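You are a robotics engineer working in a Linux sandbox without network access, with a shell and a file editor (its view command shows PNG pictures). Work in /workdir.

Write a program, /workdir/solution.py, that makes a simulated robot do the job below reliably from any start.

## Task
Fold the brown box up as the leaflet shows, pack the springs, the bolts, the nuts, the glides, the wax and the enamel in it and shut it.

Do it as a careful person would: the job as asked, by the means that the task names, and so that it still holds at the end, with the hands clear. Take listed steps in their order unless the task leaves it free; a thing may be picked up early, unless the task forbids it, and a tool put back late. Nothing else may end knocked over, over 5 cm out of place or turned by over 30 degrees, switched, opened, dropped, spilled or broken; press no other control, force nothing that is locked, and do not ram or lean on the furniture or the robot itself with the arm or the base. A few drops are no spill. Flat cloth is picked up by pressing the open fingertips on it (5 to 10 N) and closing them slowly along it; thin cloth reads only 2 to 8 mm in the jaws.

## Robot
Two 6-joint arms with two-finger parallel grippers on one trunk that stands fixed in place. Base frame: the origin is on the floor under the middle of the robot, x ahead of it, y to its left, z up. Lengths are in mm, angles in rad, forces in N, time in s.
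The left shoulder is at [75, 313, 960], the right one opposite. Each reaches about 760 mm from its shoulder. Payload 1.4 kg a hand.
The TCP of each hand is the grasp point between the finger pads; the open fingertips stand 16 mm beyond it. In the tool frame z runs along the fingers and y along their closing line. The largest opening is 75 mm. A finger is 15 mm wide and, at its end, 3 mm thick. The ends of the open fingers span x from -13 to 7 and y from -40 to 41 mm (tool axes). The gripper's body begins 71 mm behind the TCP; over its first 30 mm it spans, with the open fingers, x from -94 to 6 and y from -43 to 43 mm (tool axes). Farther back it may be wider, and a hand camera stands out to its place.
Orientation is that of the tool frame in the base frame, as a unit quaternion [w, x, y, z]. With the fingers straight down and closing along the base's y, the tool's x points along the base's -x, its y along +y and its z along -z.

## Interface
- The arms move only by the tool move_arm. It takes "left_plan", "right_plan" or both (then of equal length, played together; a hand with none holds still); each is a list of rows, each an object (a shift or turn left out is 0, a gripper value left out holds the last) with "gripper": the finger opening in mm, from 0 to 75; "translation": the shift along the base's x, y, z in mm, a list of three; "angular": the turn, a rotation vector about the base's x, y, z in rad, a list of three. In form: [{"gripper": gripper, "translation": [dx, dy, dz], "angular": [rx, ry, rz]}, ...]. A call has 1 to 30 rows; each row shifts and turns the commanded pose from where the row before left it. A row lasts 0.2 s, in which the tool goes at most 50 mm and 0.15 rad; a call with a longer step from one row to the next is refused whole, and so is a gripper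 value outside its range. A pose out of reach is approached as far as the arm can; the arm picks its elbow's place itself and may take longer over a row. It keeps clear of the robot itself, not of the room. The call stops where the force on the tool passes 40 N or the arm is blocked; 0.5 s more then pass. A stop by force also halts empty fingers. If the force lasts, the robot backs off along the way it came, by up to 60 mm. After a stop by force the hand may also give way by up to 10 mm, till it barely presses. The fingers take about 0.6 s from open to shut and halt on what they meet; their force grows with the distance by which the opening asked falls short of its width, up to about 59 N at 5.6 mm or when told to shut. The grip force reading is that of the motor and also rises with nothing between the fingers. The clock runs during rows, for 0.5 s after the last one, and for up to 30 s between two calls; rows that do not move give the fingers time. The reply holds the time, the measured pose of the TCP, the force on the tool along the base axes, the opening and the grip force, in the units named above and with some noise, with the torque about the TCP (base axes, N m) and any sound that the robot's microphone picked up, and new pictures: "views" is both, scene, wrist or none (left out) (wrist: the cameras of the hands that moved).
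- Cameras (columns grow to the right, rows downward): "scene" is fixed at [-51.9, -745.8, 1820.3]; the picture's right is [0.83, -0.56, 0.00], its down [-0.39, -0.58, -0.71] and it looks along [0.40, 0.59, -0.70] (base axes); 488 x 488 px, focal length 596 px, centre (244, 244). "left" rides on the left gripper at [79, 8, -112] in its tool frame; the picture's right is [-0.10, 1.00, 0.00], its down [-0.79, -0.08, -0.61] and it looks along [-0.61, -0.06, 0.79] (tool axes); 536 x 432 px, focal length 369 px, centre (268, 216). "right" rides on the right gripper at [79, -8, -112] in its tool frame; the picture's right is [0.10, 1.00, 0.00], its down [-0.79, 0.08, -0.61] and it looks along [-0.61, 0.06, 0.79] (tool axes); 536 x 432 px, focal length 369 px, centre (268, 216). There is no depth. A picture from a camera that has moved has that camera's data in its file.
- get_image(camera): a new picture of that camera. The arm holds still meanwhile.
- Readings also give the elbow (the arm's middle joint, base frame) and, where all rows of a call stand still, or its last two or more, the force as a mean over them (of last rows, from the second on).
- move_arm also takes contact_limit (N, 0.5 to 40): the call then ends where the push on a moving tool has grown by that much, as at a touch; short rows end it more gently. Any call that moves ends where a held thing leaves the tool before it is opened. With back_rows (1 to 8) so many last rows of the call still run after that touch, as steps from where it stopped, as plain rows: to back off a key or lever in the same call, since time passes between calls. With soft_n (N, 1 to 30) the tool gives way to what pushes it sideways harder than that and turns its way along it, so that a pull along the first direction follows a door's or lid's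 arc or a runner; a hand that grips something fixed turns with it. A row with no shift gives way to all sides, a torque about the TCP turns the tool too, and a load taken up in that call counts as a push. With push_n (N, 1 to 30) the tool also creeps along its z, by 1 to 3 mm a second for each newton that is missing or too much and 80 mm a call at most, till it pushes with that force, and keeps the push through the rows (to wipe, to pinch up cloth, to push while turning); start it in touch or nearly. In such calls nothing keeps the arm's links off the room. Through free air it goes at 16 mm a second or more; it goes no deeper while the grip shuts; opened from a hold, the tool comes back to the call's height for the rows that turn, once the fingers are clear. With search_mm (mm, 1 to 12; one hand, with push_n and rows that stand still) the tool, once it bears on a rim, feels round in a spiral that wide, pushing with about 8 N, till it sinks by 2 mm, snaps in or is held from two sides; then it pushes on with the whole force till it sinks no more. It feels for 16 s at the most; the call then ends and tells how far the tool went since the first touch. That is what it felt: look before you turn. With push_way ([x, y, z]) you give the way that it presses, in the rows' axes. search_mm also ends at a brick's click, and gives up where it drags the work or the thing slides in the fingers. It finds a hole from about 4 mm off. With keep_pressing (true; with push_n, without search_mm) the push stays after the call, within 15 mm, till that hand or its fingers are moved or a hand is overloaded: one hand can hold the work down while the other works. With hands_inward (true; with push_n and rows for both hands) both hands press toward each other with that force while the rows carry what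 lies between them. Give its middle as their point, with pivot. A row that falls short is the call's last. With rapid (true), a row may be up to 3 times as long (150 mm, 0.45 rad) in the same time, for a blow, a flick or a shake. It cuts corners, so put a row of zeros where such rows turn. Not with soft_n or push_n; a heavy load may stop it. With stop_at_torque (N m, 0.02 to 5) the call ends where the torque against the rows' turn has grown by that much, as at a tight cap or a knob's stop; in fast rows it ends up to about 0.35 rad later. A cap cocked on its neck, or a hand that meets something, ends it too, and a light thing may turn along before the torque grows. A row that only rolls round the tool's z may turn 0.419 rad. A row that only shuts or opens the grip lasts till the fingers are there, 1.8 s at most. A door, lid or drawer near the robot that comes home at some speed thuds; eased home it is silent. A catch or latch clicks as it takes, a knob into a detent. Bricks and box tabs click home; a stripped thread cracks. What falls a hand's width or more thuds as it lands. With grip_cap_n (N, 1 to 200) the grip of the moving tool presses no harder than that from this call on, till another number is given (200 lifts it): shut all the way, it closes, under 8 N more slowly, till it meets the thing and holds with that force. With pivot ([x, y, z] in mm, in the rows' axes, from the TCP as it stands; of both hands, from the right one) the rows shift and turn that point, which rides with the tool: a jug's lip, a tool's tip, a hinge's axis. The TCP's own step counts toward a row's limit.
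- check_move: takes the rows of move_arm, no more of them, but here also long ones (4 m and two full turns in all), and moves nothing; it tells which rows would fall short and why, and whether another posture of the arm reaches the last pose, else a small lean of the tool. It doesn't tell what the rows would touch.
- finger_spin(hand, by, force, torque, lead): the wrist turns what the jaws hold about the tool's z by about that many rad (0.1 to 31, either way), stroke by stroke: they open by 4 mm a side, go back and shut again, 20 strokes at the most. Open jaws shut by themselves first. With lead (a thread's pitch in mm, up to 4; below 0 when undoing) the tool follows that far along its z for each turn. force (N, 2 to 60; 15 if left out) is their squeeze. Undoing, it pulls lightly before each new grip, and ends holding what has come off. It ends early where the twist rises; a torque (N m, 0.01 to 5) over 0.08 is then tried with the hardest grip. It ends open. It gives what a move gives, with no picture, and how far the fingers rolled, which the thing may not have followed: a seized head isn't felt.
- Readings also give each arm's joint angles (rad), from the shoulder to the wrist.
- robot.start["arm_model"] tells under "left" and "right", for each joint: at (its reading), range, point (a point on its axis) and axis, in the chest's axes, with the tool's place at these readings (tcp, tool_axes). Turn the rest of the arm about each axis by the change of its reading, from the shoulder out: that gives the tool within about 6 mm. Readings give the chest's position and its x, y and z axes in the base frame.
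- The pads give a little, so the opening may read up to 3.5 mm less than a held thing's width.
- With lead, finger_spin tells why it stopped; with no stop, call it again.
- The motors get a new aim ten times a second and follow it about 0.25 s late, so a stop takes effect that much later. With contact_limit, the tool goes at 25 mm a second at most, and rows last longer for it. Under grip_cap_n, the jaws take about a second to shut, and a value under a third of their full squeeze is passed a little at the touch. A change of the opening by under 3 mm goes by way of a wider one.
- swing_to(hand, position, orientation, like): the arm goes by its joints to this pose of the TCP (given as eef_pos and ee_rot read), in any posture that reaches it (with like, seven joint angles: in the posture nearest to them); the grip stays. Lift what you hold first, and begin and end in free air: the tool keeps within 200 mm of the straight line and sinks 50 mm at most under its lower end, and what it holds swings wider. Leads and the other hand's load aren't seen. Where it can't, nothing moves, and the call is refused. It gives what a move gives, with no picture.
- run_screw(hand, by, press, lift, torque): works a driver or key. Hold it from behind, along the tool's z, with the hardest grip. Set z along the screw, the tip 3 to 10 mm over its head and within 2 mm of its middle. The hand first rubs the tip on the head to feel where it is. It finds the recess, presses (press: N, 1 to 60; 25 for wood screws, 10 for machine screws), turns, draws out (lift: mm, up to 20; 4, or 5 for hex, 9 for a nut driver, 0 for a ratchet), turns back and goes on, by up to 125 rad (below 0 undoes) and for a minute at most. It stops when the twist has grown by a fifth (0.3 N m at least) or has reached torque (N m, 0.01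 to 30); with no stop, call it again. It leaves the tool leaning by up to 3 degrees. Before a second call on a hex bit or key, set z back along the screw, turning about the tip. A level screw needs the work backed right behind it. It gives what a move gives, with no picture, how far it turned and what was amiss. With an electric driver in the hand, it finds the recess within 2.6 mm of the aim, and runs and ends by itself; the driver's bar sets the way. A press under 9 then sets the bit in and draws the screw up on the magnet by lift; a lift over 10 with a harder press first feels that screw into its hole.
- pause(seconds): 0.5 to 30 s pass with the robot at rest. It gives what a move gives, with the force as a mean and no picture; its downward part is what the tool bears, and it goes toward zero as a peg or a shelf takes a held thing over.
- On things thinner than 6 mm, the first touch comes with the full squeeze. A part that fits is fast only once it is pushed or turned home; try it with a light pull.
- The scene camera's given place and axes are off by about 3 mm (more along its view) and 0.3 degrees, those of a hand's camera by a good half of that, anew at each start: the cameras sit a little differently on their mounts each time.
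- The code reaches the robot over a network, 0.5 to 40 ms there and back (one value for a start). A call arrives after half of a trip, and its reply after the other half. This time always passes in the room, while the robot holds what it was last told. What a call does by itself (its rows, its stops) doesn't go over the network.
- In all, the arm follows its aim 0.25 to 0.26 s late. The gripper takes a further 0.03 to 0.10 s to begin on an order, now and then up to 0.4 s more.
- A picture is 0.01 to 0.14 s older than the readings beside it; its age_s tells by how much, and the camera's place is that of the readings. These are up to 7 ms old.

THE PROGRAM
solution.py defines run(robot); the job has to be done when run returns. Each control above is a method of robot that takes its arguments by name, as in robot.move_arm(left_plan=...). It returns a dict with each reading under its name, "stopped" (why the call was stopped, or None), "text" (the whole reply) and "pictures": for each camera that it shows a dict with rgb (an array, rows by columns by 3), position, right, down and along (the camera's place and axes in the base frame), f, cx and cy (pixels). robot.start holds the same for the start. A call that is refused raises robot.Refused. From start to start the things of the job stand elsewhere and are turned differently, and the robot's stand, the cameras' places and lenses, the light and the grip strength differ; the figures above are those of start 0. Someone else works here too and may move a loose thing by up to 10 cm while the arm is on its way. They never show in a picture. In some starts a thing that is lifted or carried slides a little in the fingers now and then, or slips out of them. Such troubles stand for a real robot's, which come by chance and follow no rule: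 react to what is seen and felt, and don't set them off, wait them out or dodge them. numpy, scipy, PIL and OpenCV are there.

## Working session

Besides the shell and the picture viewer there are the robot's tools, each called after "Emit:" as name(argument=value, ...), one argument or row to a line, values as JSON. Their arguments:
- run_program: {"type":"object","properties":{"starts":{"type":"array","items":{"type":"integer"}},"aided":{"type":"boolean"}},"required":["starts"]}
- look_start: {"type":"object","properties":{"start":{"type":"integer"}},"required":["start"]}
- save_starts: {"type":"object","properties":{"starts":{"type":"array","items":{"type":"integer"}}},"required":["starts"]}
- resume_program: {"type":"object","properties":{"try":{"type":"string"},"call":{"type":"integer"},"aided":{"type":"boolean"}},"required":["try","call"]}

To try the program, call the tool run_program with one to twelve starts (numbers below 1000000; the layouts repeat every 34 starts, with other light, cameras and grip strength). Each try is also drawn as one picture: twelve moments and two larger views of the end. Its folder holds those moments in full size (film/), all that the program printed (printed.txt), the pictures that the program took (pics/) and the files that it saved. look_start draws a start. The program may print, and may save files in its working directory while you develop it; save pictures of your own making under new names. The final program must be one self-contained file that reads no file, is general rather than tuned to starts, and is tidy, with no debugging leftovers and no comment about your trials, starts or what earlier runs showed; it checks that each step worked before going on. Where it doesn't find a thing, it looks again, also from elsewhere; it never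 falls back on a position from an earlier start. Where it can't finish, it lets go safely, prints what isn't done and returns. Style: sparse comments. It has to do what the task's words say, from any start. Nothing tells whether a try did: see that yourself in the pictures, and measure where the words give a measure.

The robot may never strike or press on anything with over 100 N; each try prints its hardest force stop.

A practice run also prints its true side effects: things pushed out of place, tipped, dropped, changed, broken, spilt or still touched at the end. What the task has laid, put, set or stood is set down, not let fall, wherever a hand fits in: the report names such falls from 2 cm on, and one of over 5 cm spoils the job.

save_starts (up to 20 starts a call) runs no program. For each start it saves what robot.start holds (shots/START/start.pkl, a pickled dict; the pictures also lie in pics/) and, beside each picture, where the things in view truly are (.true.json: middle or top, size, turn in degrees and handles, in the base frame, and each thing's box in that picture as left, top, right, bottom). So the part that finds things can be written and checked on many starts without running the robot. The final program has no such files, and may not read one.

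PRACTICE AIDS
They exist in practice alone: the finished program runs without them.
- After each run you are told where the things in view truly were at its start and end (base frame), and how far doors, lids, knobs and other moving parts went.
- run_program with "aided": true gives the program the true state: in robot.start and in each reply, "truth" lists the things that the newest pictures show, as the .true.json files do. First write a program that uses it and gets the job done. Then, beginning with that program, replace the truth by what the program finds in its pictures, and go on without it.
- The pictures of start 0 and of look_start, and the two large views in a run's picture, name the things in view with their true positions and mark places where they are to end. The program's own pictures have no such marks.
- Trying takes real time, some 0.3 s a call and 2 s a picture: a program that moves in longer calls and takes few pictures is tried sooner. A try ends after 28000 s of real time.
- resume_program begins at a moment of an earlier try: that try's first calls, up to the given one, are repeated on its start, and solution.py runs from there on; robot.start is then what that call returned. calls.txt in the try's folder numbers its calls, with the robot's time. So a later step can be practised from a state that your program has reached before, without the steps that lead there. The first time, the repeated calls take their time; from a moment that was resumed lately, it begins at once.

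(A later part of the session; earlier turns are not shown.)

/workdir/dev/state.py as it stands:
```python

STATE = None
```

```bash
cd /workdir/dev; ls -la; wc -l kin.py state.py rig3.py box.py see.py items.py eyes.py plan.py bench.py pack.py fold.py debug.py main_dev.py harness.py; ps aux | grep python | head; cat b.sh build.sh
```

```text
total 204028
drwxr-xr-x 4 agent agent      4096 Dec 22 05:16 .
drwxr-xr-x 8 agent agent      4096 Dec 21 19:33 ..
-rw-r--r-- 1 agent agent      1762 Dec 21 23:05 aided.py
-rwxr-xr-x 1 agent agent       185 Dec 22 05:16 b.sh
-rw-r--r-- 1 agent agent      8407 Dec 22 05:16 bench.py
-rw-r--r-- 1 agent agent      5849 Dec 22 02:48 box.py
-rwxr-xr-x 1 agent agent        93 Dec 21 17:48 build.sh
-rw-r--r-- 1 agent agent 206565376 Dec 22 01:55 c52.pkl
-rw-r--r-- 1 agent agent       779 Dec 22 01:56 c52.py
-rw-r--r-- 1 agent agent      1098 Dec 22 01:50 cache52.py
-rw-r--r-- 1 agent agent    895673 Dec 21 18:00 cal_004_start1.pkl
-rw-r--r-- 1 agent agent    884462 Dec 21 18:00 cal_004_start11.pkl
-rw-r--r-- 1 agent agent       595 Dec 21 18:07 cals.py
-rw-r--r-- 1 agent agent       277 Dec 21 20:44 d1.py
-rw-r--r-- 1 agent agent       317 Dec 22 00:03 d2.py
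-rw-r--r-- 1 agent agent       541 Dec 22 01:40 d3.py
-rw-r--r-- 1 agent agent      1788 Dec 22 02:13 d4.py
-rw-r--r-- 1 agent agent      2338 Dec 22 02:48 d5.py
-rw-r--r-- 1 agent agent      2898 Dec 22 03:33 d6.py
-rw-r--r-- 1 agent agent      1110 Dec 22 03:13 d7.py
-rw-r--r-- 1 agent agent      2543 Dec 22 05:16 debug.py
-rw-r--r-- 1 agent agent       641 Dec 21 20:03 dry.py
-rw-r--r-- 1 agent agent       147 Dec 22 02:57 ed.py
-rw-r--r-- 1 agent agent      1325 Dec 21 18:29 exp1.py
-rw-r--r-- 1 agent agent      1130 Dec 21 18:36 exp2.py
-rw-r--r-- 1 agent agent       396 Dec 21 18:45 exp3.py
-rw-r--r-- 1 agent agent      2544 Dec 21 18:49 exp4.py
-rw-r--r-- 1 agent agent      2079 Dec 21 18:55 exp5.py
-rw-r--r-- 1 agent agent      2122 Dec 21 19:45 exp6.py
-rw-r--r-- 1 agent agent       660 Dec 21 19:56 exp7.py
-rw-r--r-- 1 agent agent      2614 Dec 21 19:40 exp8.py
-rw-r--r-- 1 agent agent      2047 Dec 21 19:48 exp9.py
-rw-r--r-- 1 agent agent      1470 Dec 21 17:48 exp_cal.py
-rw-r--r-- 1 agent agent       981 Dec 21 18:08 exp_grip.py
-rw-r--r-- 1 agent agent      4029 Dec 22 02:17 eyes.py
-rw-r--r-- 1 agent agent      4811 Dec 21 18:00 fit0.py
-rw-r--r-- 1 agent agent     33784 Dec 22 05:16 fold.py
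-rw-r--r-- 1 agent agent      4890 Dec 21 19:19 fold1.py
-rw-r--r-- 1 agent agent       923 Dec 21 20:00 hand.py
-rw-r--r-- 1 agent agent      1786 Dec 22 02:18 harness.py
-rw-r--r-- 1 agent agent     11136 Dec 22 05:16 items.py
-rw-r--r-- 1 agent agent      2635 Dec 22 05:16 kin.py
-rw-r--r-- 1 agent agent      2132 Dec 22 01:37 lib.py
-rw-r--r-- 1 agent agent       595 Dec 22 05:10 lk.py
drwxr-xr-x 2 agent agent      4096 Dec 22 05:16 looks
-rw-r--r-- 1 agent agent       988 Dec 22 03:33 main.py
-rw-r--r-- 1 agent agent       942 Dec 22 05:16 main_dev.py
-rw-r--r-- 1 agent agent       399 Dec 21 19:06 mkstate.py
-rw-r--r-- 1 agent agent      1982 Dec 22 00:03 mock.py
-rw-r--r-- 1 agent agent       661 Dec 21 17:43 mont.py
drwxr-xr-x 2 agent agent      4096 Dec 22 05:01 old
-rwxr-xr-x 1 agent agent        90 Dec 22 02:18 p.sh
-rw-r--r-- 1 agent agent     21625 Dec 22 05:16 pack.py
-rw-r--r-- 1 agent agent      4781 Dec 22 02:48 plan.py
-rw-r--r-- 1 agent agent       774 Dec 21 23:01 raw.py
-rw-r--r-- 1 agent agent       735 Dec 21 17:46 rect.py
-rw-r--r-- 1 agent agent      2429 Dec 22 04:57 replay.py
-rw-r--r-- 1 agent agent      1902 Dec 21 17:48 rig0.py
-rw-r--r-- 1 agent agent      5363 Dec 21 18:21 rig1.py
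-rw-r--r-- 1 agent agent      6926 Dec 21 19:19 rig2.py
-rw-r--r-- 1 agent agent      9147 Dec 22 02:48 rig3.py
-rw-r--r-- 1 agent agent      7326 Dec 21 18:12 rigmod.py
-rwxr-xr-x 1 agent agent       543 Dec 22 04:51 s.sh
-rw-r--r-- 1 agent agent     16913 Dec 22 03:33 see.py
-rw-r--r-- 1 agent agent        14 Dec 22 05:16 state.py
-rw-r--r-- 1 agent agent     25454 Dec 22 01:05 steps.py
-rw-r--r-- 1 agent agent       698 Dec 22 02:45 stops.py
-rw-r--r-- 1 agent agent      1078 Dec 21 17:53 t1.py
-rw-r--r-- 1 agent agent       296 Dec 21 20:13 t10.py
-rw-r--r-- 1 agent agent      1106 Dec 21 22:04 t11.py
-rw-r--r-- 1 agent agent       573 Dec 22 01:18 t12.py
-rw-r--r-- 1 agent agent       419 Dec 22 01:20 t13.py
-rw-r--r-- 1 agent agent      1444 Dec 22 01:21 t14.py
-rw-r--r-- 1 agent agent      1108 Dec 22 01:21 t15.py
-rw-r--r-- 1 agent agent       513 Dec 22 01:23 t16.py
-rw-r--r-- 1 agent agent       696 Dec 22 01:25 t17.py
-rw-r--r-- 1 agent agent      1291 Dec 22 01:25 t18.py
-rw-r--r-- 1 agent agent       608 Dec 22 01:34 t19.py
-rw-r--r-- 1 agent agent      2392 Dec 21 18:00 t2.py
-rw-r--r-- 1 agent agent       847 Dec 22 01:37 t20.py
-rw-r--r-- 1 agent agent       534 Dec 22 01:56 t21.py
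-rw-r--r-- 1 agent agent       734 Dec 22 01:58 t22.py
-rw-r--r-- 1 agent agent      1666 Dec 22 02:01 t23.py
-rw-r--r-- 1 agent agent       367 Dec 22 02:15 t24.py
-rw-r--r-- 1 agent agent       604 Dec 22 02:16 t25.py
-rw-r--r-- 1 agent agent       920 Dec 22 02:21 t26.py
-rw-r--r-- 1 agent agent       265 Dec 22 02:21 t27.py
-rw-r--r-- 1 agent agent       255 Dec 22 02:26 t28.py
-rw-r--r-- 1 agent agent       759 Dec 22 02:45 t29.py
-rw-r--r-- 1 agent agent      1122 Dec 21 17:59 t3.py
-rw-r--r-- 1 agent agent       791 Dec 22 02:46 t30.py
-rw-r--r-- 1 agent agent       570 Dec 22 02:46 t31.py
-rw-r--r-- 1 agent agent       614 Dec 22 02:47 t32.py
-rw-r--r-- 1 agent agent       381 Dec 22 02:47 t33.py
-rw-r--r-- 1 agent agent       416 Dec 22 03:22 t34.py
-rw-r--r-- 1 agent agent      1009 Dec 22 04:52 t35.py
-rw-r--r-- 1 agent agent       649 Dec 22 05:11 t36.py
-rw-r--r-- 1 agent agent       959 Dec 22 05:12 t37.py
-rw-r--r-- 1 agent agent      1691 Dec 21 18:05 t4.py
-rw-r--r-- 1 agent agent      1163 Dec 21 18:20 t5.py
-rw-r--r-- 1 agent agent      1222 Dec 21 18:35 t6.py
-rw-r--r-- 1 agent agent      1963 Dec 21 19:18 t7.py
-rw-r--r-- 1 agent agent       304 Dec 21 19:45 t8.py
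-rw-r--r-- 1 agent agent      1203 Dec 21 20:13 t9.py
-rw-r--r-- 1 agent agent      1231 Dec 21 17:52 tools.py
-rw-r--r-- 1 agent agent       718 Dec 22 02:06 truthitems.py
-rw-r--r-- 1 agent agent       362 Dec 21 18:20 v.py
    82 kin.py
     2 state.py
   217 rig3.py
   128 box.py
   312 see.py
   189 items.py
    79 eyes.py
    92 plan.py
   163 bench.py
   399 pack.py
   617 fold.py
    50 debug.py
    26 main_dev.py
    57 harness.py
  2413 total
agent    10837  0.0  0.0   4320  2656 ?        S    05:16   0:00 grep python
#!/bin/bash
cd /workdir/dev; python3 mkstate.py "$@"; ./build.sh kin.py state.py rig3.py box.py see.py items.py eyes.py plan.py bench.py pack.py fold.py debug.py main_dev.py harness.py
#!/bin/bash
cd /workdir/dev; cat "$@" > ../solution.py; python3 -m py_compile ../solution.py
```

```bash
cd /workdir/dev; cat fold.py
```

```text
ACROSS, ON_LID = (150, 125, 100), (100, 125)
# flap: how far from its crease the blank is held, the angle it is bent to, and the least angle it should then keep
BENDS = {'far': (ACROSS, 143, 78), 'near': (ACROSS, 143, 78), 'far wing': (ON_LID, 156, 87), 'near wing': (ON_LID, 156, 87), 'flap': (ON_LID, 130, 65)}
EARS = ('far front ear', 'near back ear', 'near front ear', 'far back ear')
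Y = vec(0, 1, 0)


def lowest_corner(R):
    return -6 * np.clip(R[2, 0] * 8, -1, 1)


def ranges(name):
    """Guesses at how work on a flap may have left it: creases with the angles that they can have."""
    if name in ('back', 'lid'):
        return [{'lid': (deg, deg), 'back': (deg // 2, 96)} for deg in (0, 18, 36, 54)] + [{'back': (89, 89), 'lid': (40, 98)}]
    if name == 'front':
        return [{'top': (top, top), 'inner': (inner, inner), 'front': (top // 2, 96)} for top, inner in ((0, 0), (20, 10), (50, 15), (50, 40), (70, 60), (85, 95))]
    return [{name: (-50 * (name in EARS), 124), **{ear: (-46, 10) for ear in EARS if PARTS[ear][0] == name}}]


def places_on(name):
    """Where along a flap's edge a finger can work."""
    return (0, -25, 25) if name == 'front' else (0, -20, 20, -38, 38) if 'wing' in name else (0, -30, 30, -60, 60)


class Folder(Packer):
    """Folds the blank with one hand while the other holds it down."""

    def hold(self, s, w):
        self.park(OTHER[s])
        self.travel(s, w, grip_cap_n=10)
        self.rig.reach(s, w.slack().by(UP * 8), tol=2, step=25)
        self.rig.go({s: [w.slack(), w]}, step=6, rot=.04, rest=2)

    def unhold(self, s, w):
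        self.park(OTHER[s])
        self.rig.go({s: [w.slack(), w.slack().by(UP * 15)]}, step=8, rot=.05)

    def inspect(self, name):
        """Takes a fresh look at a flap with the nearer hand."""
        spot = vec(0, 130, 40) if name in ('back', 'lid') else vec(*crease(self.angle, name)[0][:2], 25)
        s = 'left' if (self.rig.F @ spot + self.rig.o)[1] > 0 else 'right'
        guesses = [{other: limits for other, limits in guess.items() if other == name or other not in EARS or self.angle[other] < 30} for guess in ranges(name)]
        with suppress(Trouble):
            self.look_at(s, spot, 0, 15, (-35, 0, 150))
            return self.look(s, *guesses)
        self.seek_box()
        self.look_at(s, spot, 30, 15, (-35, 0, 150))
        return self.look(s, *guesses)

    def confirm(self, s, name, held):
        """Sees how a flap stands after it was bent, from a better place too if the picture leaves doubt."""
        seen = self.look(s, *ranges(name))
        self.unhold(OTHER[s], held)
        if seen.support[name] < 2.2:
            self.inspect(name)

    def attempt(self, step, name, *args):
        """Carries out a step on a flap; if it breaks off, frees the hands and sees how the flap stands."""
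        try:
            step(name, *args)
        except Trouble as why:
            print(f'{name}: {why}')
            self.withdraw()
            self.inspect(name)

    def lean_on(self, s, ways, held, **kw):
        """Moves the working hand while the holding hand takes up half of its sideways push."""
        hands = {s: ways, OTHER[s]: [held.but(force=held.force - w.force * (.5, .5, 0)) for w in ways]}
        for _ in range(6):
            if self.rig.go(hands, **{'step': 6, 'rot': .05, **kw}):
                return
            if not self.rig.slipped:
                break
            hands = {side: path[-1:] for side, path in hands.items()}
        raise Trouble('a hand was stopped')

    def trace(self, s, way, marks, held, cap=8, bear=8):
        """Follows a path against the card, adding the sideways push that it takes and riding up over what bears too hard."""
        rig, extra, lift = self.rig, vec(0, 0, 0), 0
        for a, b in zip(marks, marks[1:]):
            ways = [way(k).by(UP * lift) for k in np.linspace(a, b, 3)[1:]]
            self.lean_on(s, [w.but(force=w.force + extra) for w in ways], held, step=4, rest=1)
            w = ways[-1]
            rig.show(f'{b:.2f} extra {extra} lift {lift:.1f}', s)  #D
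            lag = (w.p - rig.here(s, w.at, True).p) * (1, 1, 0)
            if np.linalg.norm(lag) > 22:
                raise Trouble('the card does not give')
            total = w.force + extra + .15 * lag
            extra = total * min(1, cap / np.hypot(*total[:2]).clip(.1)) ** vec(1, 1, 0) - w.force
            lift = max(0, lift + (-rig.push(s, w.at)[2] - bear) / 3)
        return w

    def plan_flap(self, name, make, marks, tilts, depths, force, shapes, skip):
        """The working hand, its way for each fold angle and the holding hand's way.

        make(place, R, tilt) gives the ways on offer; tilts has the cost of each tilt."""
        H, u, _ = crease(self.angle, name)
        axis, placed = np.cross(u, UP), {deg: self.shape(**{name: deg}) for deg in marks}

        def options():
            for s, place, facing, lean, tilt in product(SIGN, places_on(name), (1, -1), (0, -12, 12, -24, 24), tilts):
                way = make(place, swivel(u, lean) @ aim(-UP, axis * facing), tilt)
                path = [(way(deg), placed[deg]) for deg in marks] + [(way(marks[0], 0).by(UP * 100), placed[marks[0]])]
                yield abs(lean) / 6 + tilts[tilt] + abs(place) / 40 + 4 * self.tried.count((name, len(marks), s, place)), s, path, (place, way)

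        def spots(payload):
            for depth, across in product(depths, (0, -30, 30, -60, 60)):
                if abs(across - payload[0]) <= 45:
                    yield abs(across - payload[0]) / 8, tuple(np.round(H - u * depth + axis * across + UP * 1.5, 1))
        room, s, (place, way), held = self.planner().pair(options(), spots, [placed[marks[k]] for k in shapes], force, skip=skip)
        print('  plan', name, s, f'room {room:.1f} place', place, 'z', way(0).R[:, 2] * 57, 'x', way(0).R[:, 0], 'hold', held.p, held.R[:, 2] * 57, held.R[:, 0])  #D
        self.tried.append((name, len(marks), s, place))
        return s, way, held

    def pressed_to(self, s, name):
        """The angle to which the closed hand, where it now is, holds a flap."""
        H, u, n = crease(self.angle, name)
        w = self.rig.here(s, loaded=True)
        P = np.r_[SKIN, SKIN * (1, -1, 1)] @ w.R.T + w.tcp() - H
        r = np.hypot(P @ u, P @ n)
        return np.degrees(np.arctan2(P @ n, P @ u) + 1.5 / r)[r < span(name) + 1].max(initial=0)

    def raise_edge(self, name, depths, top=32, force=8):
        """Lifts a flat flap by its cut edge. The finger leans ahead of the card, or the edge would slip off its tip."""
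        rig, (H, u, _) = self.rig, crease(self.angle, name)
        axis = np.cross(u, UP)
        L, ahead, end = (109.5, 2, 'inner') if name == 'front' else (span(name), -5, name)

        def make(place, R0, tilt):
            def way(deg, f=force, down=0, bite=2.5):
                edge = H + axis * place + swivel(axis, deg) @ (L * u + 1.5 * UP)
                at = (lowest_corner(R0), -np.sign(R0[:, 1] @ u) * (2.5 + .21 * bite), 16 - bite)
                return Way(edge, swivel(axis, max(tilt, deg + ahead)) @ R0, 0, -u * f - UP * down, at)
            return way
        s, way, held = self.plan_flap(name, make, (0, top), {6: 0, 12: 2, 18: 7, 24: 14}, depths, 20, (0,), [name, 'top', 'inner'])
        self.hold(OTHER[s], held)
        self.travel(s, way(0).by(u * 7), grip_cap_n=10)
        self.look(s)
        for push in (force, force + 1.5, force + 3):
            Q, t = self.shape()[end]
            bite = np.clip((Q @ (H + L * u + 1.5 * UP) + t)[2] - .5, 2.5, 9)
            start = np.degrees(np.arcsin((bite - 2.5) / L))
            rig.reach(s, way(start, 0, 0, bite).by(u * 7 + UP * 6), step=20)
            self.lean_on(s, [way(start, 0, down, bite).by(u * 6) for down in (0, 3)], held, step=3, rest=2)
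            rig.show('down', s)  #D
            self.lean_on(s, [way(start, push + 1, 3, bite)], held, rest=3)
            rig.show('push', s)  #D
            stages = np.linspace(start, top, 4)
            for a, deg in zip(stages, stages[1:]):
                self.lean_on(s, [way(k, push, 0, bite) for k in ((a + deg) / 2, deg)], held, step=3, rot=.03, rest=2)
                rig.show(f'{deg:.0f}', s)  #D
                if (rig.here(s, rig.goal[s].at, True).p - way(deg).p) @ u < -12:
                    self.lean_on(s, [way(deg, 0).by(UP * 15), way(deg, 0).by(UP * 15 + u * 14)], held)
                    self.look(s)
                    break
            else:
                rig.wait(8)
                back = [way(deg * k, f * push, 0, bite) for k, f in ((.8, .6), (.6, .3), (.45, 0))]
                self.lean_on(s, back + [back[-1].by(u * 12), back[-1].by(u * 14 + UP * 25)], held, step=5, rot=.04)
                self.angle[name] = 11 if name == 'front' else 15
                self.look(s, {name: (9, 21)})
                self.angle[name] = max(self.angle[name], 9)
                break
        self.unhold(OTHER[s], held)

    def fold_over(self, name, depths, final):
        """Pushes a raised flap up and over, far enough for it to spring back to upright."""
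        rig, (H, u, _) = self.rig, crease(self.angle, name)
        axis, L, start = np.cross(u, UP), span(name), self.angle[name]
        bite = min(15, L * np.sin(np.radians(start)) - 1.5)

        def make(place, R0, tilt):
            x, face, flat = lowest_corner(R0), -np.sign(R0[:, 1] @ u), 102 + tilt

            def way(deg, f=1):
                Q, R = swivel(axis, deg), swivel(axis, tilt) @ R0
                force = f * np.interp(deg, (70, 100, 150), (5, 3.5, 3)) * (Q @ UP if deg > 90 else -u)
                if deg > flat:
                    return Way(H + axis * place + Q @ ((L - np.interp(deg - flat, (5, 30), (bite, 15))) * u - 1.5 * UP), R, 0, force, (x, face * 3, 16))
                return Way(H + axis * place + Q @ (L * u - 1.5 * UP), R, 0, force, (x, face * (3 + .21 * bite), 16 - bite))
            return way
        s, way, held = self.plan_flap(name, make, (start, 90, final), {0: 0, 8: 2.5, 16: 5.5, 24: 9}, depths, 18, (1, 2), [name])
        self.hold(OTHER[s], held)
        self.travel(s, way(start).by(u * 9), grip_cap_n=10)
        self.look(s)
        rig.reach(s, way(start, 0).by(u * 9 + UP), step=20, tol=1.5)
        self.lean_on(s, [way(start, 0), way(start)], held, rest=1)
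        now, deg, lead, extra, dwell = start, start, 0, vec(0, 0, 0), [8, 4, 2, 1]
        for _ in range(24):
            was, deg = deg, np.clip(now + 14, deg, min(final, deg + (14 if deg < 115 else 10)))
            ways = [way(k + lead) for k in ((was + deg) / 2, deg)]
            self.lean_on(s, [w.but(force=w.force + extra) for w in ways], held, step=4, rest=1 + (deg > 115))
            if self.pressed_to(s, name) > final - 3:
                rig.wait(dwell.pop())
            w, now = ways[-1], self.pressed_to(s, name)
            lag = w.p - rig.here(s, w.at, True).p
            rig.show(f'{deg:.0f} now {now:.0f} extra {extra} lead {lead:.0f}', s)  #D
            if not dwell or lag @ u > 24:
                break
            if deg > 115 and now > 105:
                lead = np.clip(lead + .5 * (deg - now), -10, 14)
            else:
                now, total = max(now, deg - 6), w.force + extra + lag * (.15, .15, 0)
                extra = total * min(1, 10 / np.hypot(*total[:2])) ** vec(1, 1, 0) - w.force
        peek(self, s, name)  #D
        clear = way(90, 0).by(u * 14)
        if lag @ u > 24:
            self.lean_on(s, [rig.here(s).by(UP * 70), clear.by(UP * 55)], held, step=10)
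        else:
            self.lean_on(s, [way(k, (k - 90) / 90) for k in np.linspace(deg - 8, 90, 5)] + [clear, clear.by(UP * 55)], held, step=10)
        self.angle[name] = .62 * deg - 4
        self.confirm(s, name, held)

    def fold_ear(self, name, final):
        rig, (_, hinge, u, _) = self.rig, PARTS[name]
        m, n, start = np.sign(hinge[0]), u[1], -56
        shape_at = lru_cache(None)(lambda deg: self.shape(**{name: deg}))

        def options():
            for s, yaw, (tilt, toward) in product(SIGN, range(0, 360, 30), [(0, 0), *product((15, 30), (45, 90, 135, 180))]):
                R = swivel(np.cross(level(toward) * (-m, -n, 0), UP), tilt) @ aim(-UP, level(yaw))

                def way(deg, f=1, R=R):
                    spot = m * np.interp(deg, (90, final), (130, 113)), hinge[1] + n * 49
                    return touching(shape_at(deg), name, spot, R, f * max(deg, 0) / 100)
                path = [(way(deg), shape_at(deg)) for deg in (final, 90, 10, start)]
                high = np.average([w.p[2] for w, _ in path], weights=(4, 2, 3, 0)) - 20
                yield high / 3.5 + tilt / 20 + 3 * self.tried.count((name, s, yaw)), s, path, (yaw, way)
        spots = [(0, (x, -n * y, 3)) for x in (0, -m * 40) for y in (0, 40)]
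        room, s, (yaw, way), held = self.planner().pair(options(), lambda _: spots, [shape_at(90), shape_at(final)], 18, skip=[name], clear_of_tip=0)
        self.tried.append((name, s, yaw))
        print('  plan', name, s, f'room {room:.1f} z', way(0).R[:, 2] * 57, 'x', way(0).R[:, 0], 'contact', vec(way(10).p[2], way(90).p[2], way(final).p[2]), 'hold', held.p, held.R[:, 2] * 57, held.R[:, 0])  #D
        self.hold(OTHER[s], held)
        self.travel(s, way(start), grip_cap_n=10)
        self.look(s)
        shape_at.cache_clear()
        rig.reach(s, way(start), step=20, tol=2)
        rig.show('pre', s)  #D
        self.lean_on(s, [way(deg) for deg in np.linspace(start, final, 16)[1:]], held, rest=2)
        rig.show('over', s)  #D
        rig.wait(12)
        peek(self, s, name)  #D
        self.lean_on(s, [way(deg, max(0, deg - 90) / 60) for deg in np.linspace(final - 10, 70, 8)] + [way(70, 0).by(UP * 70)], held, step=10)
        self.angle[name] = 87
        self.confirm(s, name, held)

    def seat_side(self, side):
        """Presses on the top edge of an ear till it stands on the floor, which brings its side wall upright."""
        rig, m = self.rig, np.sign(PARTS[side][1][0])

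        def options():
            for s, (end, n), facing, tilt in product(SIGN, (('front', 1), ('back', -1)), (1, -1), (0, -15, 15)):
                name = f'{side} {end} ear'

                def way(deg, name=name, n=n, R=ry(np.radians(tilt)) @ aim(-UP, (0, facing, 0))):
                    Q, t = self.shape(**{side: deg})[name]
                    return Way(Q @ (m * 152.8, n * 122, 1.5) + t, R, 0)
                yield abs(tilt) / 5 + abs(self.angle[name] - 90) / 3, s, [(way(91), self.shape(**{side: 91}))], way
        found = self.planner().best(options())
        if not found:
            raise Trouble('no room for the hand')
        *_, s, _, way = found[0]
        print('  plan seat', side, found[0][:4])  #D
        self.park(OTHER[s])
        self.travel(s, way(self.angle[side]), grip_cap_n=10)
        self.look(s)
        above, down = way(self.angle[side]), way(91)
        rig.reach(s, above.by(UP * 6), tol=1.5, step=20)
        rig.go({s: [above, down.but(force=(0, 0, -5))]}, step=3, rest=3)
< truncated lines 273-335 >
...eld, rest=2)
            self.lean_on(s, [astride(13, 24)], held, rest=6, grip_cap_n=25)
            rig.show(f'shut {rig.last[s + "_grip_width"]}', s)  #D
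            if rig.last[s + '_grip_width'] < 1:
                raise Trouble('the wall is not between the jaws')
            self.lean_on(s, [astride(1 + 12 * k, 9 + 15 * k) for k in np.linspace(1, 0, 9)[1:]], held, rest=2)
            rig.show(f'rolled {rig.last[s + "_grip_width"]}', s)  #D
            self.lean_on(s, [astride(1, 9)], held, rest=8, grip_cap_n=4)
            self.lean_on(s, [astride(1, 9).by(-UP * 8)], held, step=2, rest=2)
            rig.show('down', s)  #D
            peek(self, s, 'front')  #D
            if self.locked():
                break
        free = astride(0, 9).but(grip=30)
        self.lean_on(s, [free], held, rest=3)
        self.lean_on(s, [free.by(UP * 45), free.by(UP * 70).but(grip=0)], held, step=15)
        self.angle.update(front=90, top=85, inner=95)
        self.look(s, *([] if self.locked() else ranges('front')))
        if self.angle['front'] > 80 and self.angle['inner'] > 70:
            for place in (x,) if self.locked() else (x, -45, 45):
                top = Way((place, 92.9, 56.5), upright, 0)
                rig.reach(s, top.by(UP * 6))
                self.lean_on(s, [top, top.but(force=(0, 0, -15))], held, step=2, rest=5)
                rig.show('press', s)  #D
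                self.lean_on(s, [top, top.by(UP * 12)], held)

    def locked(self):
        return self.rig.sounds.count('click') >= 2

    def on_front_wall(self):
        """The left hand's press on the top of the front wall, leaning out of the lid's way."""
        def options():
            for place, facing, lean in product((0, -35, 35), (1, -1), (0, -12, 12, -24, 24)):
                R0 = ry(np.radians(lean)) @ aim(-UP, (facing, 0, 0))
                w = Way((place, 92.5, 56.6), rx(np.radians(-25)) @ R0, 0, (0, -4, -20), (lowest_corner(R0), np.sign(R0[1, 1]) * 3, 16))
                tuck = Way((place, 80, 62), rx(np.radians(-10)) @ R0, 0)
                yield abs(lean) / 6 + abs(place) / 20, 'left', [(w, {}), (tuck, {})], (w, R0)
        found = self.planner().best(options())
        if not found:
            raise Trouble('no room for the left hand')
        *_, cloud, (w, R0) = found[0]
        return w, R0, cloud

    def best_beside(self, options, cloud, **kw):
        rated = [(min(room, (ball_gap(cloud, points) - 12) / 1.5) - cost, way) for _, room, cost, _, points, way in self.planner().best(options, **kw)]
        if not rated:
            raise Trouble('no room for the right hand')
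        print('  plan beside', max(r[0] for r in rated))  #D
        return max(rated, key=lambda r: r[0])[1]

    def lift_lid(self, name, top=70):
        """Lifts the lid by a wing, far enough for it to stay off the board, while a finger on the contents keeps the box down."""
        rig, s = self.rig, 'right'

        def options():
            for facing, lean, tilt in product((1, -1), (0, -8, 8), (0, 10, 20)):
                def way(deg, grip=0, R0=ry(np.radians(lean + self.angle['near wing'] - 90)) @ aim(-UP, (0, facing, 0)), tilt=tilt):
                    Q, t = self.shape(back=deg, lid=0)['near wing']
                    return Way(Q @ (-128, -262, 1.5) + t, rx(-np.radians(tilt * deg / top)) @ R0, grip, at=(0, 0, 8))
                yield abs(lean) / 3, s, [(way(deg), self.shape(back=deg, lid=0)) for deg in (0, top / 2, top)], way
        plans = []
        for item in self.packed.values():
            with suppress(Trouble):
                spot = (*item.c[:2], item.skin()[:, 2].max())
                room, _, way, held = self.planner(item.name).pair(options(), lambda _: [(0, spot)], [self.shape(back=top, lid=0)], 14, skip=['near wing'], clear_of_tip=20)
                plans.append((room - max(spot[1], -20) / 6 - item.tilt() / 3 - (spot[2] > 30) * 4, way, held))
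        if not plans:
            raise Trouble('no room for the hands')
        score, way, held = max(plans, key=lambda plan: plan[0])
        print('  plan lift', f'room {score:.1f} z', way(top).R[:, 2] * 57, 'hold', held.p, held.R[:, 2] * 57, held.R[:, 0])  #D
        self.park(s)
        self.travel('left', held, grip_cap_n=10)
        self.look('left')
        rig.reach('left', held.slack().by(UP * 18), tol=2, step=25)
        held = held.by(UP * self.lower('left', held.slack(), 18))
        rig.go({'left': held}, rest=2)
        rig.show('held', 'left')  #D
        self.travel(s, way(self.angle['back'], 30), grip_cap_n=8)
        self.look(s)
        w = way(self.angle['back'], 30)
        rig.reach(s, backed(w, 35), step=20, tol=2)
        rig.reach(s, w, step=10, tol=2)
        rig.go({s: w.but(grip=0)}, rest=7)
        rig.show(f'grip {rig.last[s + "_grip_width"]}', s)  #D
        if rig.last[s + '_grip_width'] > 1:
            self.lean_on(s, [way(deg) for deg in np.linspace(self.angle['back'], top, 13)[1:]], held, step=12, rot=.06, rest=2)
            rig.wait(8)
            rig.show(f'up {rig.last[s + "_grip_width"]}', s), rig.show('up', 'left')  #D
            self.lean_on(s, [way(deg) for deg in np.linspace(top, top * .6, 5)[1:]], held, step=15, rot=.08, rest=1)
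            w, self.angle['back'] = way(top * .6, 40), .62 * top - 8
        rig.go({s: w}, rest=3)
        rig.go({s: w.by(UP * 70)}, step=20)
        self.unhold('left', held)
        self.travel('left', self.on_front_wall()[0], rest=2)
        self.look('left', {'back': (0, 56)})

    def lid_angle(self):
        """How far the lid's end has come round; 180 is shut."""
        _, y, z = crease(self.angle, 'flap')[0]
        return (np.degrees(np.arctan2(z - 54.6, -96.6 - y)) + 90) % 360 - 90

    def shut_lid(self, name):
        """Pushes the lid up and over with one finger while the other comes to back the box."""
        rig, s = self.rig, 'right'
        held, R0, cloud = self.on_front_wall()

        def options():
            for place, facing, lean in product((0, -20, 20), (1, -1), (0, -12, 12, -24, 24)):
                def way(deg, f=1, x=held.p[0] + place, R0=ry(np.radians(lean)) @ aim(-UP, (facing, 0, 0))):
                    reach, grip = np.interp(deg, (45, 110), (165, 60)), 8 * round(np.interp(deg, (50, 110), (0, 9)))
                    R = rx(np.radians(np.interp(deg, (15, 50, 158, 180), (48, 37, 37, 22)))) @ R0
                    placed = self.shape(back=min(deg, 90), lid=max(deg - 90, 0))
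                    return touching(placed, 'lid', (x, -149.7 - reach), R, f * 200 / (reach + 53 * (deg < 90)), grip=grip)
                yield abs(lean) / 6 + abs(place) / 10, s, [(way(deg), {}) for deg in (8, 60, 90, 120, 160, 180)], way
        way = self.best_beside(options(), cloud)
        self.park(s)
        now = rig.here('left', held.at)
        if np.linalg.norm(now.p - held.p) > 8 or np.linalg.norm(now.R - held.R) > .2:
            self.hold('left', held)
        first = way(8, 0)
        self.travel(s, first.by(-Y * 70), height=80, grip_cap_n=60)
        rig.go({s: [first.by(-Y * 70), first]}, step=20, rest=2)
        for a, b in ((8, 50), (50, 110), (110, 140), (140, 154)):
            if not rig.go({s: [way(deg) for deg in np.linspace(a, b, 10)[1:]]}, step=15, rest=2):
                raise Trouble('the lid does not come over')
            rig.show(f'{b}', s)  #D
        self.tuck(way, held, R0)

    def tuck(self, way, held, R0):
        """The left hand pushes the flap in behind the front wall as the right lowers the lid, then presses the lid home."""
        rig, ahead = self.rig, 0

        def finger(deg, f, out=0):
            hinge = crease({**self.angle, 'back': 90, 'lid': deg - 90}, 'flap')[0]
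            return Way((held.p[0], hinge[1] + 1.5 + out, hinge[2] - 26), rx(np.radians(-10)) @ R0, 0, (0, -f, 0), (lowest_corner(R0), -np.sign(R0[1, 1]) * 3, 16))

        def both(deg, f, out=0, **kw):
            w = way(deg - ahead)
            if not rig.go({'left': finger(deg, f, out), 'right': w.but(force=w.force + (0, f, 0))}, **kw):
                raise Trouble('a hand was stopped')
            rig.show(f'{deg}', 'right'), rig.show(f'{deg}', 'left')  #D

        def gauge(deg):
            self.angle.update(back=90, lid=deg - 90)
            self.look('left', {'lid': (deg - 102, deg - 78), 'flap': (50, 116)}, loaded=True)
            return .7 * np.clip(self.lid_angle() - deg, -4, 4)
        rig.go({'left': [held.slack(), held.slack().by((0, 25, 8)), finger(159, 0, 45)]}, step=8, rest=1)
        both(159, 0, 45, step=3, rest=3)
        ahead += gauge(159)
        both(160, 1, 18, step=5, rest=1)
        both(160, 7, step=4, rest=4)
        both(165, 7, step=2, rest=3)
        ahead += max(gauge(165), -2)
        both(168.5, 7, step=2, rest=3)
        both(169.5, 0, 25, step=6, rest=2)
        peek(self, 'left', 'lid')  #D
        w = way(179 - ahead, 2)
        rig.go({'right': [way(175 - ahead, 2), w]}, step=2, rest=3)
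        rig.show('shut', 'right')  #D
        peek(self, 'left', 'lid')  #D
        press = Way((held.p[0], 70, 55.5), R0, 0, (0, 0, -4))
        rig.go({'left': [finger(169.5, 0, 25).by(UP * 25), press.slack().by(UP * 25), press]}, step=5, rest=3)
        rig.show('press', 'left')  #D
        rig.wait(20)
        rig.go({'right': [w.slack(), w.slack().by((0, -15, 15)), w.slack().by((0, -60, 80))]}, step=8)
        self.park('right')
        rig.go({'left': press.slack().by(UP * 20)}, step=8)
        self.angle.update(back=89, lid=91, flap=88)
        self.look_at('left', vec(0, 60, 55), 0, 15, (-35, 0, 150))
        rig.wait(5)
        self.look('left', {'lid': (50, 98)})
        if self.contents_show():
            self.angle.update(back=55, lid=50, flap=75)
            self.look('left', *ranges('lid')[:-1])

    def contents_show(self):
        rig = self.rig
        views = Shot(rig, 'left').view(rig.cal['left']), self.scene_view()
        places = [place for view in views for name in HUES for place, *_ in outlines(view, name, self.board, BOARD_TOP + 20)]
        return any(abs((place - rig.o) @ rig.F).max() < 85 for place in places)

    def stand_up(self, *names):
        """Raises flaps, then bends them till they stay upright."""
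        for more in (0, 0, 3, 6):
            for name in names:
                if self.angle[name] <= 8:
                    self.attempt(self.raise_edge, name, BENDS[name][0])
            for name in names:
                depths, final, least = BENDS[name]
                if 8 < self.angle[name] < least and (more or min(self.angle[other] for other in names) > 8):
                    self.attempt(self.fold_over, name, depths, final + more + 3 * (self.angle[name] > 60))
        for name in names:
            if self.angle[name] < BENDS[name][2] - 10:
                raise Trouble(f'the {name} does not stay up')

    def in_the_way(self, item, shift):
        """Whether the box, slid by shift, would push an item."""
        foot = item.skin() * (1, 1, 0) + UP * 1.5
        on_lid = within(PARTS['lid'][3], item.c[None])[0]
        return not on_lid and min(panel_gap(foot - shift * k, self.shape()) for k in (.25, .5, .75, 1)) < 4

    def slide_box(self, shift):
        rig, planner = self.rig, self.planner()
        spots = vec(-60, -85, 3), vec(-20, -60, 3), vec(0, -20, 3)
        offers = [(min(room, planner.room(s, w.by(shift), {})[0]) - lean, s, w) for s in SIGN for room, lean, w, _ in planner.holds(s, spots, [self.shape()], 8)]
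        _, s, w = max(offers, key=lambda offer: offer[0])
        self.hold(s, w)
        start, pull = rig.here(s, w.at, True).p, vec(0, 0, 0)
        for k in np.linspace(0, 1, int(np.linalg.norm(shift) / 9) + 3)[1:]:
            rig.go({s: w.by(shift * k).but(force=w.force + pull)}, step=3, rest=2)
            pull += (start + shift * k - rig.here(s, w.at, True).p) * (.2, .2, 0)
            pull *= min(1, 8 / max(np.linalg.norm(pull), .1))
            rig.show(f'drag {pull}', s)  #D
        now = vec(*rig.here(s, w.at, True).p[:2], 3)
        self.unhold(s, w.but(p=now))
        rig.o = rig.o + rig.F @ ((now - start) * (1, 1, 0))

    def draw_near(self, slack):
        """Slides the box on the board to where the arms reach all of it, if it lies farther off than the slack. What is in its way is set aside first."""
        rig, (x, y, z) = self.rig, self.board[0]
        for _ in range(2):
            shift = (vec(np.clip(432, x - 60, x), y, z) - rig.o) @ rig.F
            if np.linalg.norm(shift) < slack:
                return
            print('  plan slide', shift)  #D
            for name, item in self.loose.items():
                if item and self.in_the_way(item.into(rig.o, rig.F), shift):
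                    self.carry(name, LAY_BY['left' if item.c[1] > 0 else 'right'], lambda item, _: not self.in_the_way(item, shift))
            self.slide_box(shift)
            self.seek_box()
            for name, item in self.loose.items():
                if item and panel_gap(item.into(rig.o, rig.F).skin(), self.shape()) < 6:
                    self.locate(name)

    def fold_sides(self):
        """The side with the least room for the hands goes first."""
        self.draw_near(34)
        self.stand_up(*(('near', 'far') if self.rig.o[0] < 425 else ('far', 'near')))

    def fold_ears(self):
        for more in (0, 3, 6, 6):
            for name in EARS:
                if self.angle[name] < 77:
                    self.draw_near(38)
                    self.attempt(self.fold_ear, name, 142 + more)
            for side in ('far', 'near'):
                if self.angle[side] < 70:
                    self.stand_up(side)
        for name in EARS:
            if self.angle[name] < 60:
                raise Trouble(f'the {name} does not stay in')
        for side in ('far', 'near') * 2:
            if self.angle[side] < 85:
                self.attempt(self.seat_side, side)

    def fold_front(self):
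        for _ in range(6):
            if self.angle['front'] <= 7:
                self.attempt(self.raise_edge, 'front', (140, 115), 36, 6)
            if self.angle['front'] > 7:
                self.attempt(self.roll_front, 'front')
            if self.locked():
                self.angle.update({'front': 90, 'top': 88, 'inner': 92, 'near': 89, 'far': 89, 'near front ear': 90, 'far front ear': 90})
                self.latched = {'front', 'top', 'inner', 'near', 'far', 'near front ear', 'far front ear'}
                return
        raise Trouble('the front wall does not lock')

    def fill(self):
        self.draw_near(20)
        self.pack_all()

    def fold_lid_flaps(self):
        self.stand_up('far wing', 'near wing', 'flap')

    def close(self):
        for _ in range(5):
            if self.lid_angle() < 0:
                self.attempt(self.lift_lid, 'back')
            if self.lid_angle() >= 0:
                self.attempt(self.shut_lid, 'lid')
            if self.lid_angle() > 176:
                return
        raise Trouble('the lid does not stay shut')
```

```bash
cd /workdir/dev; sed -n 270,338p fold.py
```

```text
        above, down = way(self.angle[side]), way(91)
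        rig.reach(s, above.by(UP * 6), tol=1.5, step=20)
        rig.go({s: [above, down.but(force=(0, 0, -5))]}, step=3, rest=3)
        rig.wait(6)
        rig.show('seated', s)  #D
        peek(self, s, side)  #D
        rig.go({s: [down, down.by(UP * 15), down.by(UP * 50)]}, step=8)
        self.look(s, {side: (60, 100)})

    def roll_front(self, name):
        """Pushes the raised inner wall up and over the ears; the outer finger takes the front wall along, and the jaws shut on both."""
        rig = self.rig
        front, bend = self.angle['front'], self.angle['top'] + self.angle['inner']
        Q, t = self.shape()['inner']
        depth = min(16, (Q @ (0, 206.3, 0) + t)[2] - 4) if bend < 60 else 16
        # front wall, both top creases, tilt, opening, push along y and z
        marks = np.array([(front, bend, 10, 0, -2, 0), (front + 12, bend + 12, 18, 0, -3, 0), (55, 16, 28, 0, -2, 1), (90, 14, 30, 0, -2, 0),
                          (91, 30, 30, 32, -3, -1), (91, 50, 32, 60, -3, -2), (91, 72, 32, 56, -2, -3), (90, 92, 28, 48, -2, -4),
                          (90, 114, 12, 44, -1, -4), (90, 134, 0, 36, -1, -3), (90, 148, -11, 32, -1, -1)], float)
        # a wall that is already bent over is taken up again with open jaws
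        first, run_up = (6, 45) if bend > 60 else (0, 9)
        if not first:
            marks[:, :2] = np.clip(marks[:, :2], marks[0, :2], (91, 148))

        def shape_at(k):
            a, b = [np.interp(k, range(len(marks)), marks[:, i]) for i in (0, 1)]
            top = min(max(b / 2, b - 12), 90)
            return self.shape(front=a, top=top, inner=b - top)

        def make(place, R0):
            face = -np.sign(R0[1, 1])

            def way(k):
                _, _, tilt, grip, fy, fz = [np.interp(k, range(len(marks)), c) for c in marks.T]
                R, (Q, t) = rx(-np.radians(tilt)) @ R0, shape_at(k)['inner']
                grip = 4 * round(grip / 4)
                if np.degrees(np.arctan2(Q[2, 1], Q[1, 1])) % 360 < 102 - tilt:
                    return Way(Q @ (place, 206.3, 0) + t, R, grip, (0, fy, fz), (lowest_corner(R0), face * (grip / 2 + 3 + .21 * depth), 16 - depth))
                return Way(Q @ (place, 206.3 - depth, -1.5) + t, R, grip, (0, fy, fz), (lowest_corner(R0), face * (grip / 2 + 1.5), 14.5))
            return way

        def options():
            for s, place, facing, lean in product(SIGN, (0, -25, 25), (1, -1), (0, -12, 12, -24, 24)):
                way = make(place, swivel(Y, lean) @ aim(-UP, (facing, 0, 0)))
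                yield abs(lean) / 6 + abs(place) / 10, s, [(way(k), shape_at(k)) for k in (first, max(first, 3), 6, 10)], way
        spots = [(0, (x, y, 3)) for x in (0, -30, 30) for y in (-45, -20)]
        room, s, way, held = self.planner().pair(options(), lambda _: spots, [self.shape(front=90, top=90, inner=0)], 20, skip=['inner', 'top', 'front'])
        print('  plan roll', s, f'room {room:.1f} z', way(0).R[:, 2] * 57, 'x', way(0).R[:, 0], way(0).p, 'hold', held.p, held.R[:, 2] * 57, held.R[:, 0])  #D
        self.hold(OTHER[s], held)
        self.travel(s, way(first).by(Y * run_up), height=130, grip_cap_n=30)
        self.look(s)
        rig.reach(s, way(first).slack().by(Y * run_up), step=20, tol=1.5)
        rig.sounds.clear()
        end = self.trace(s, way, np.r_[first:6:.5, 6:10.1:.25], held)
        peek(self, s, name)  #D
        self.lock_front(s, end.p[0], rx(np.radians(-11)) @ end.R, held)
        self.unhold(OTHER[s], held)

    def lock_front(self, s, x, upright, held):
        """Shuts the jaws on the front wall and the inner wall and presses them down till the tabs click."""
        rig = self.rig

        def astride(lean, width):
            return Way((x, 97.8, 55), rx(np.radians(lean)) @ upright, 0, at=(0, np.sign(upright[1, 1]) * width / 2, -16))
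        for _ in range(3):
            self.lean_on(s, [astride(13, 28).but(grip=30)], held, rest=2)
            self.lean_on(s, [astride(13, 24)], held, rest=6, grip_cap_n=25)
            rig.show(f'shut {rig.last[s + "_grip_width"]}', s)  #D
            if rig.last[s + '_grip_width'] < 1:
```

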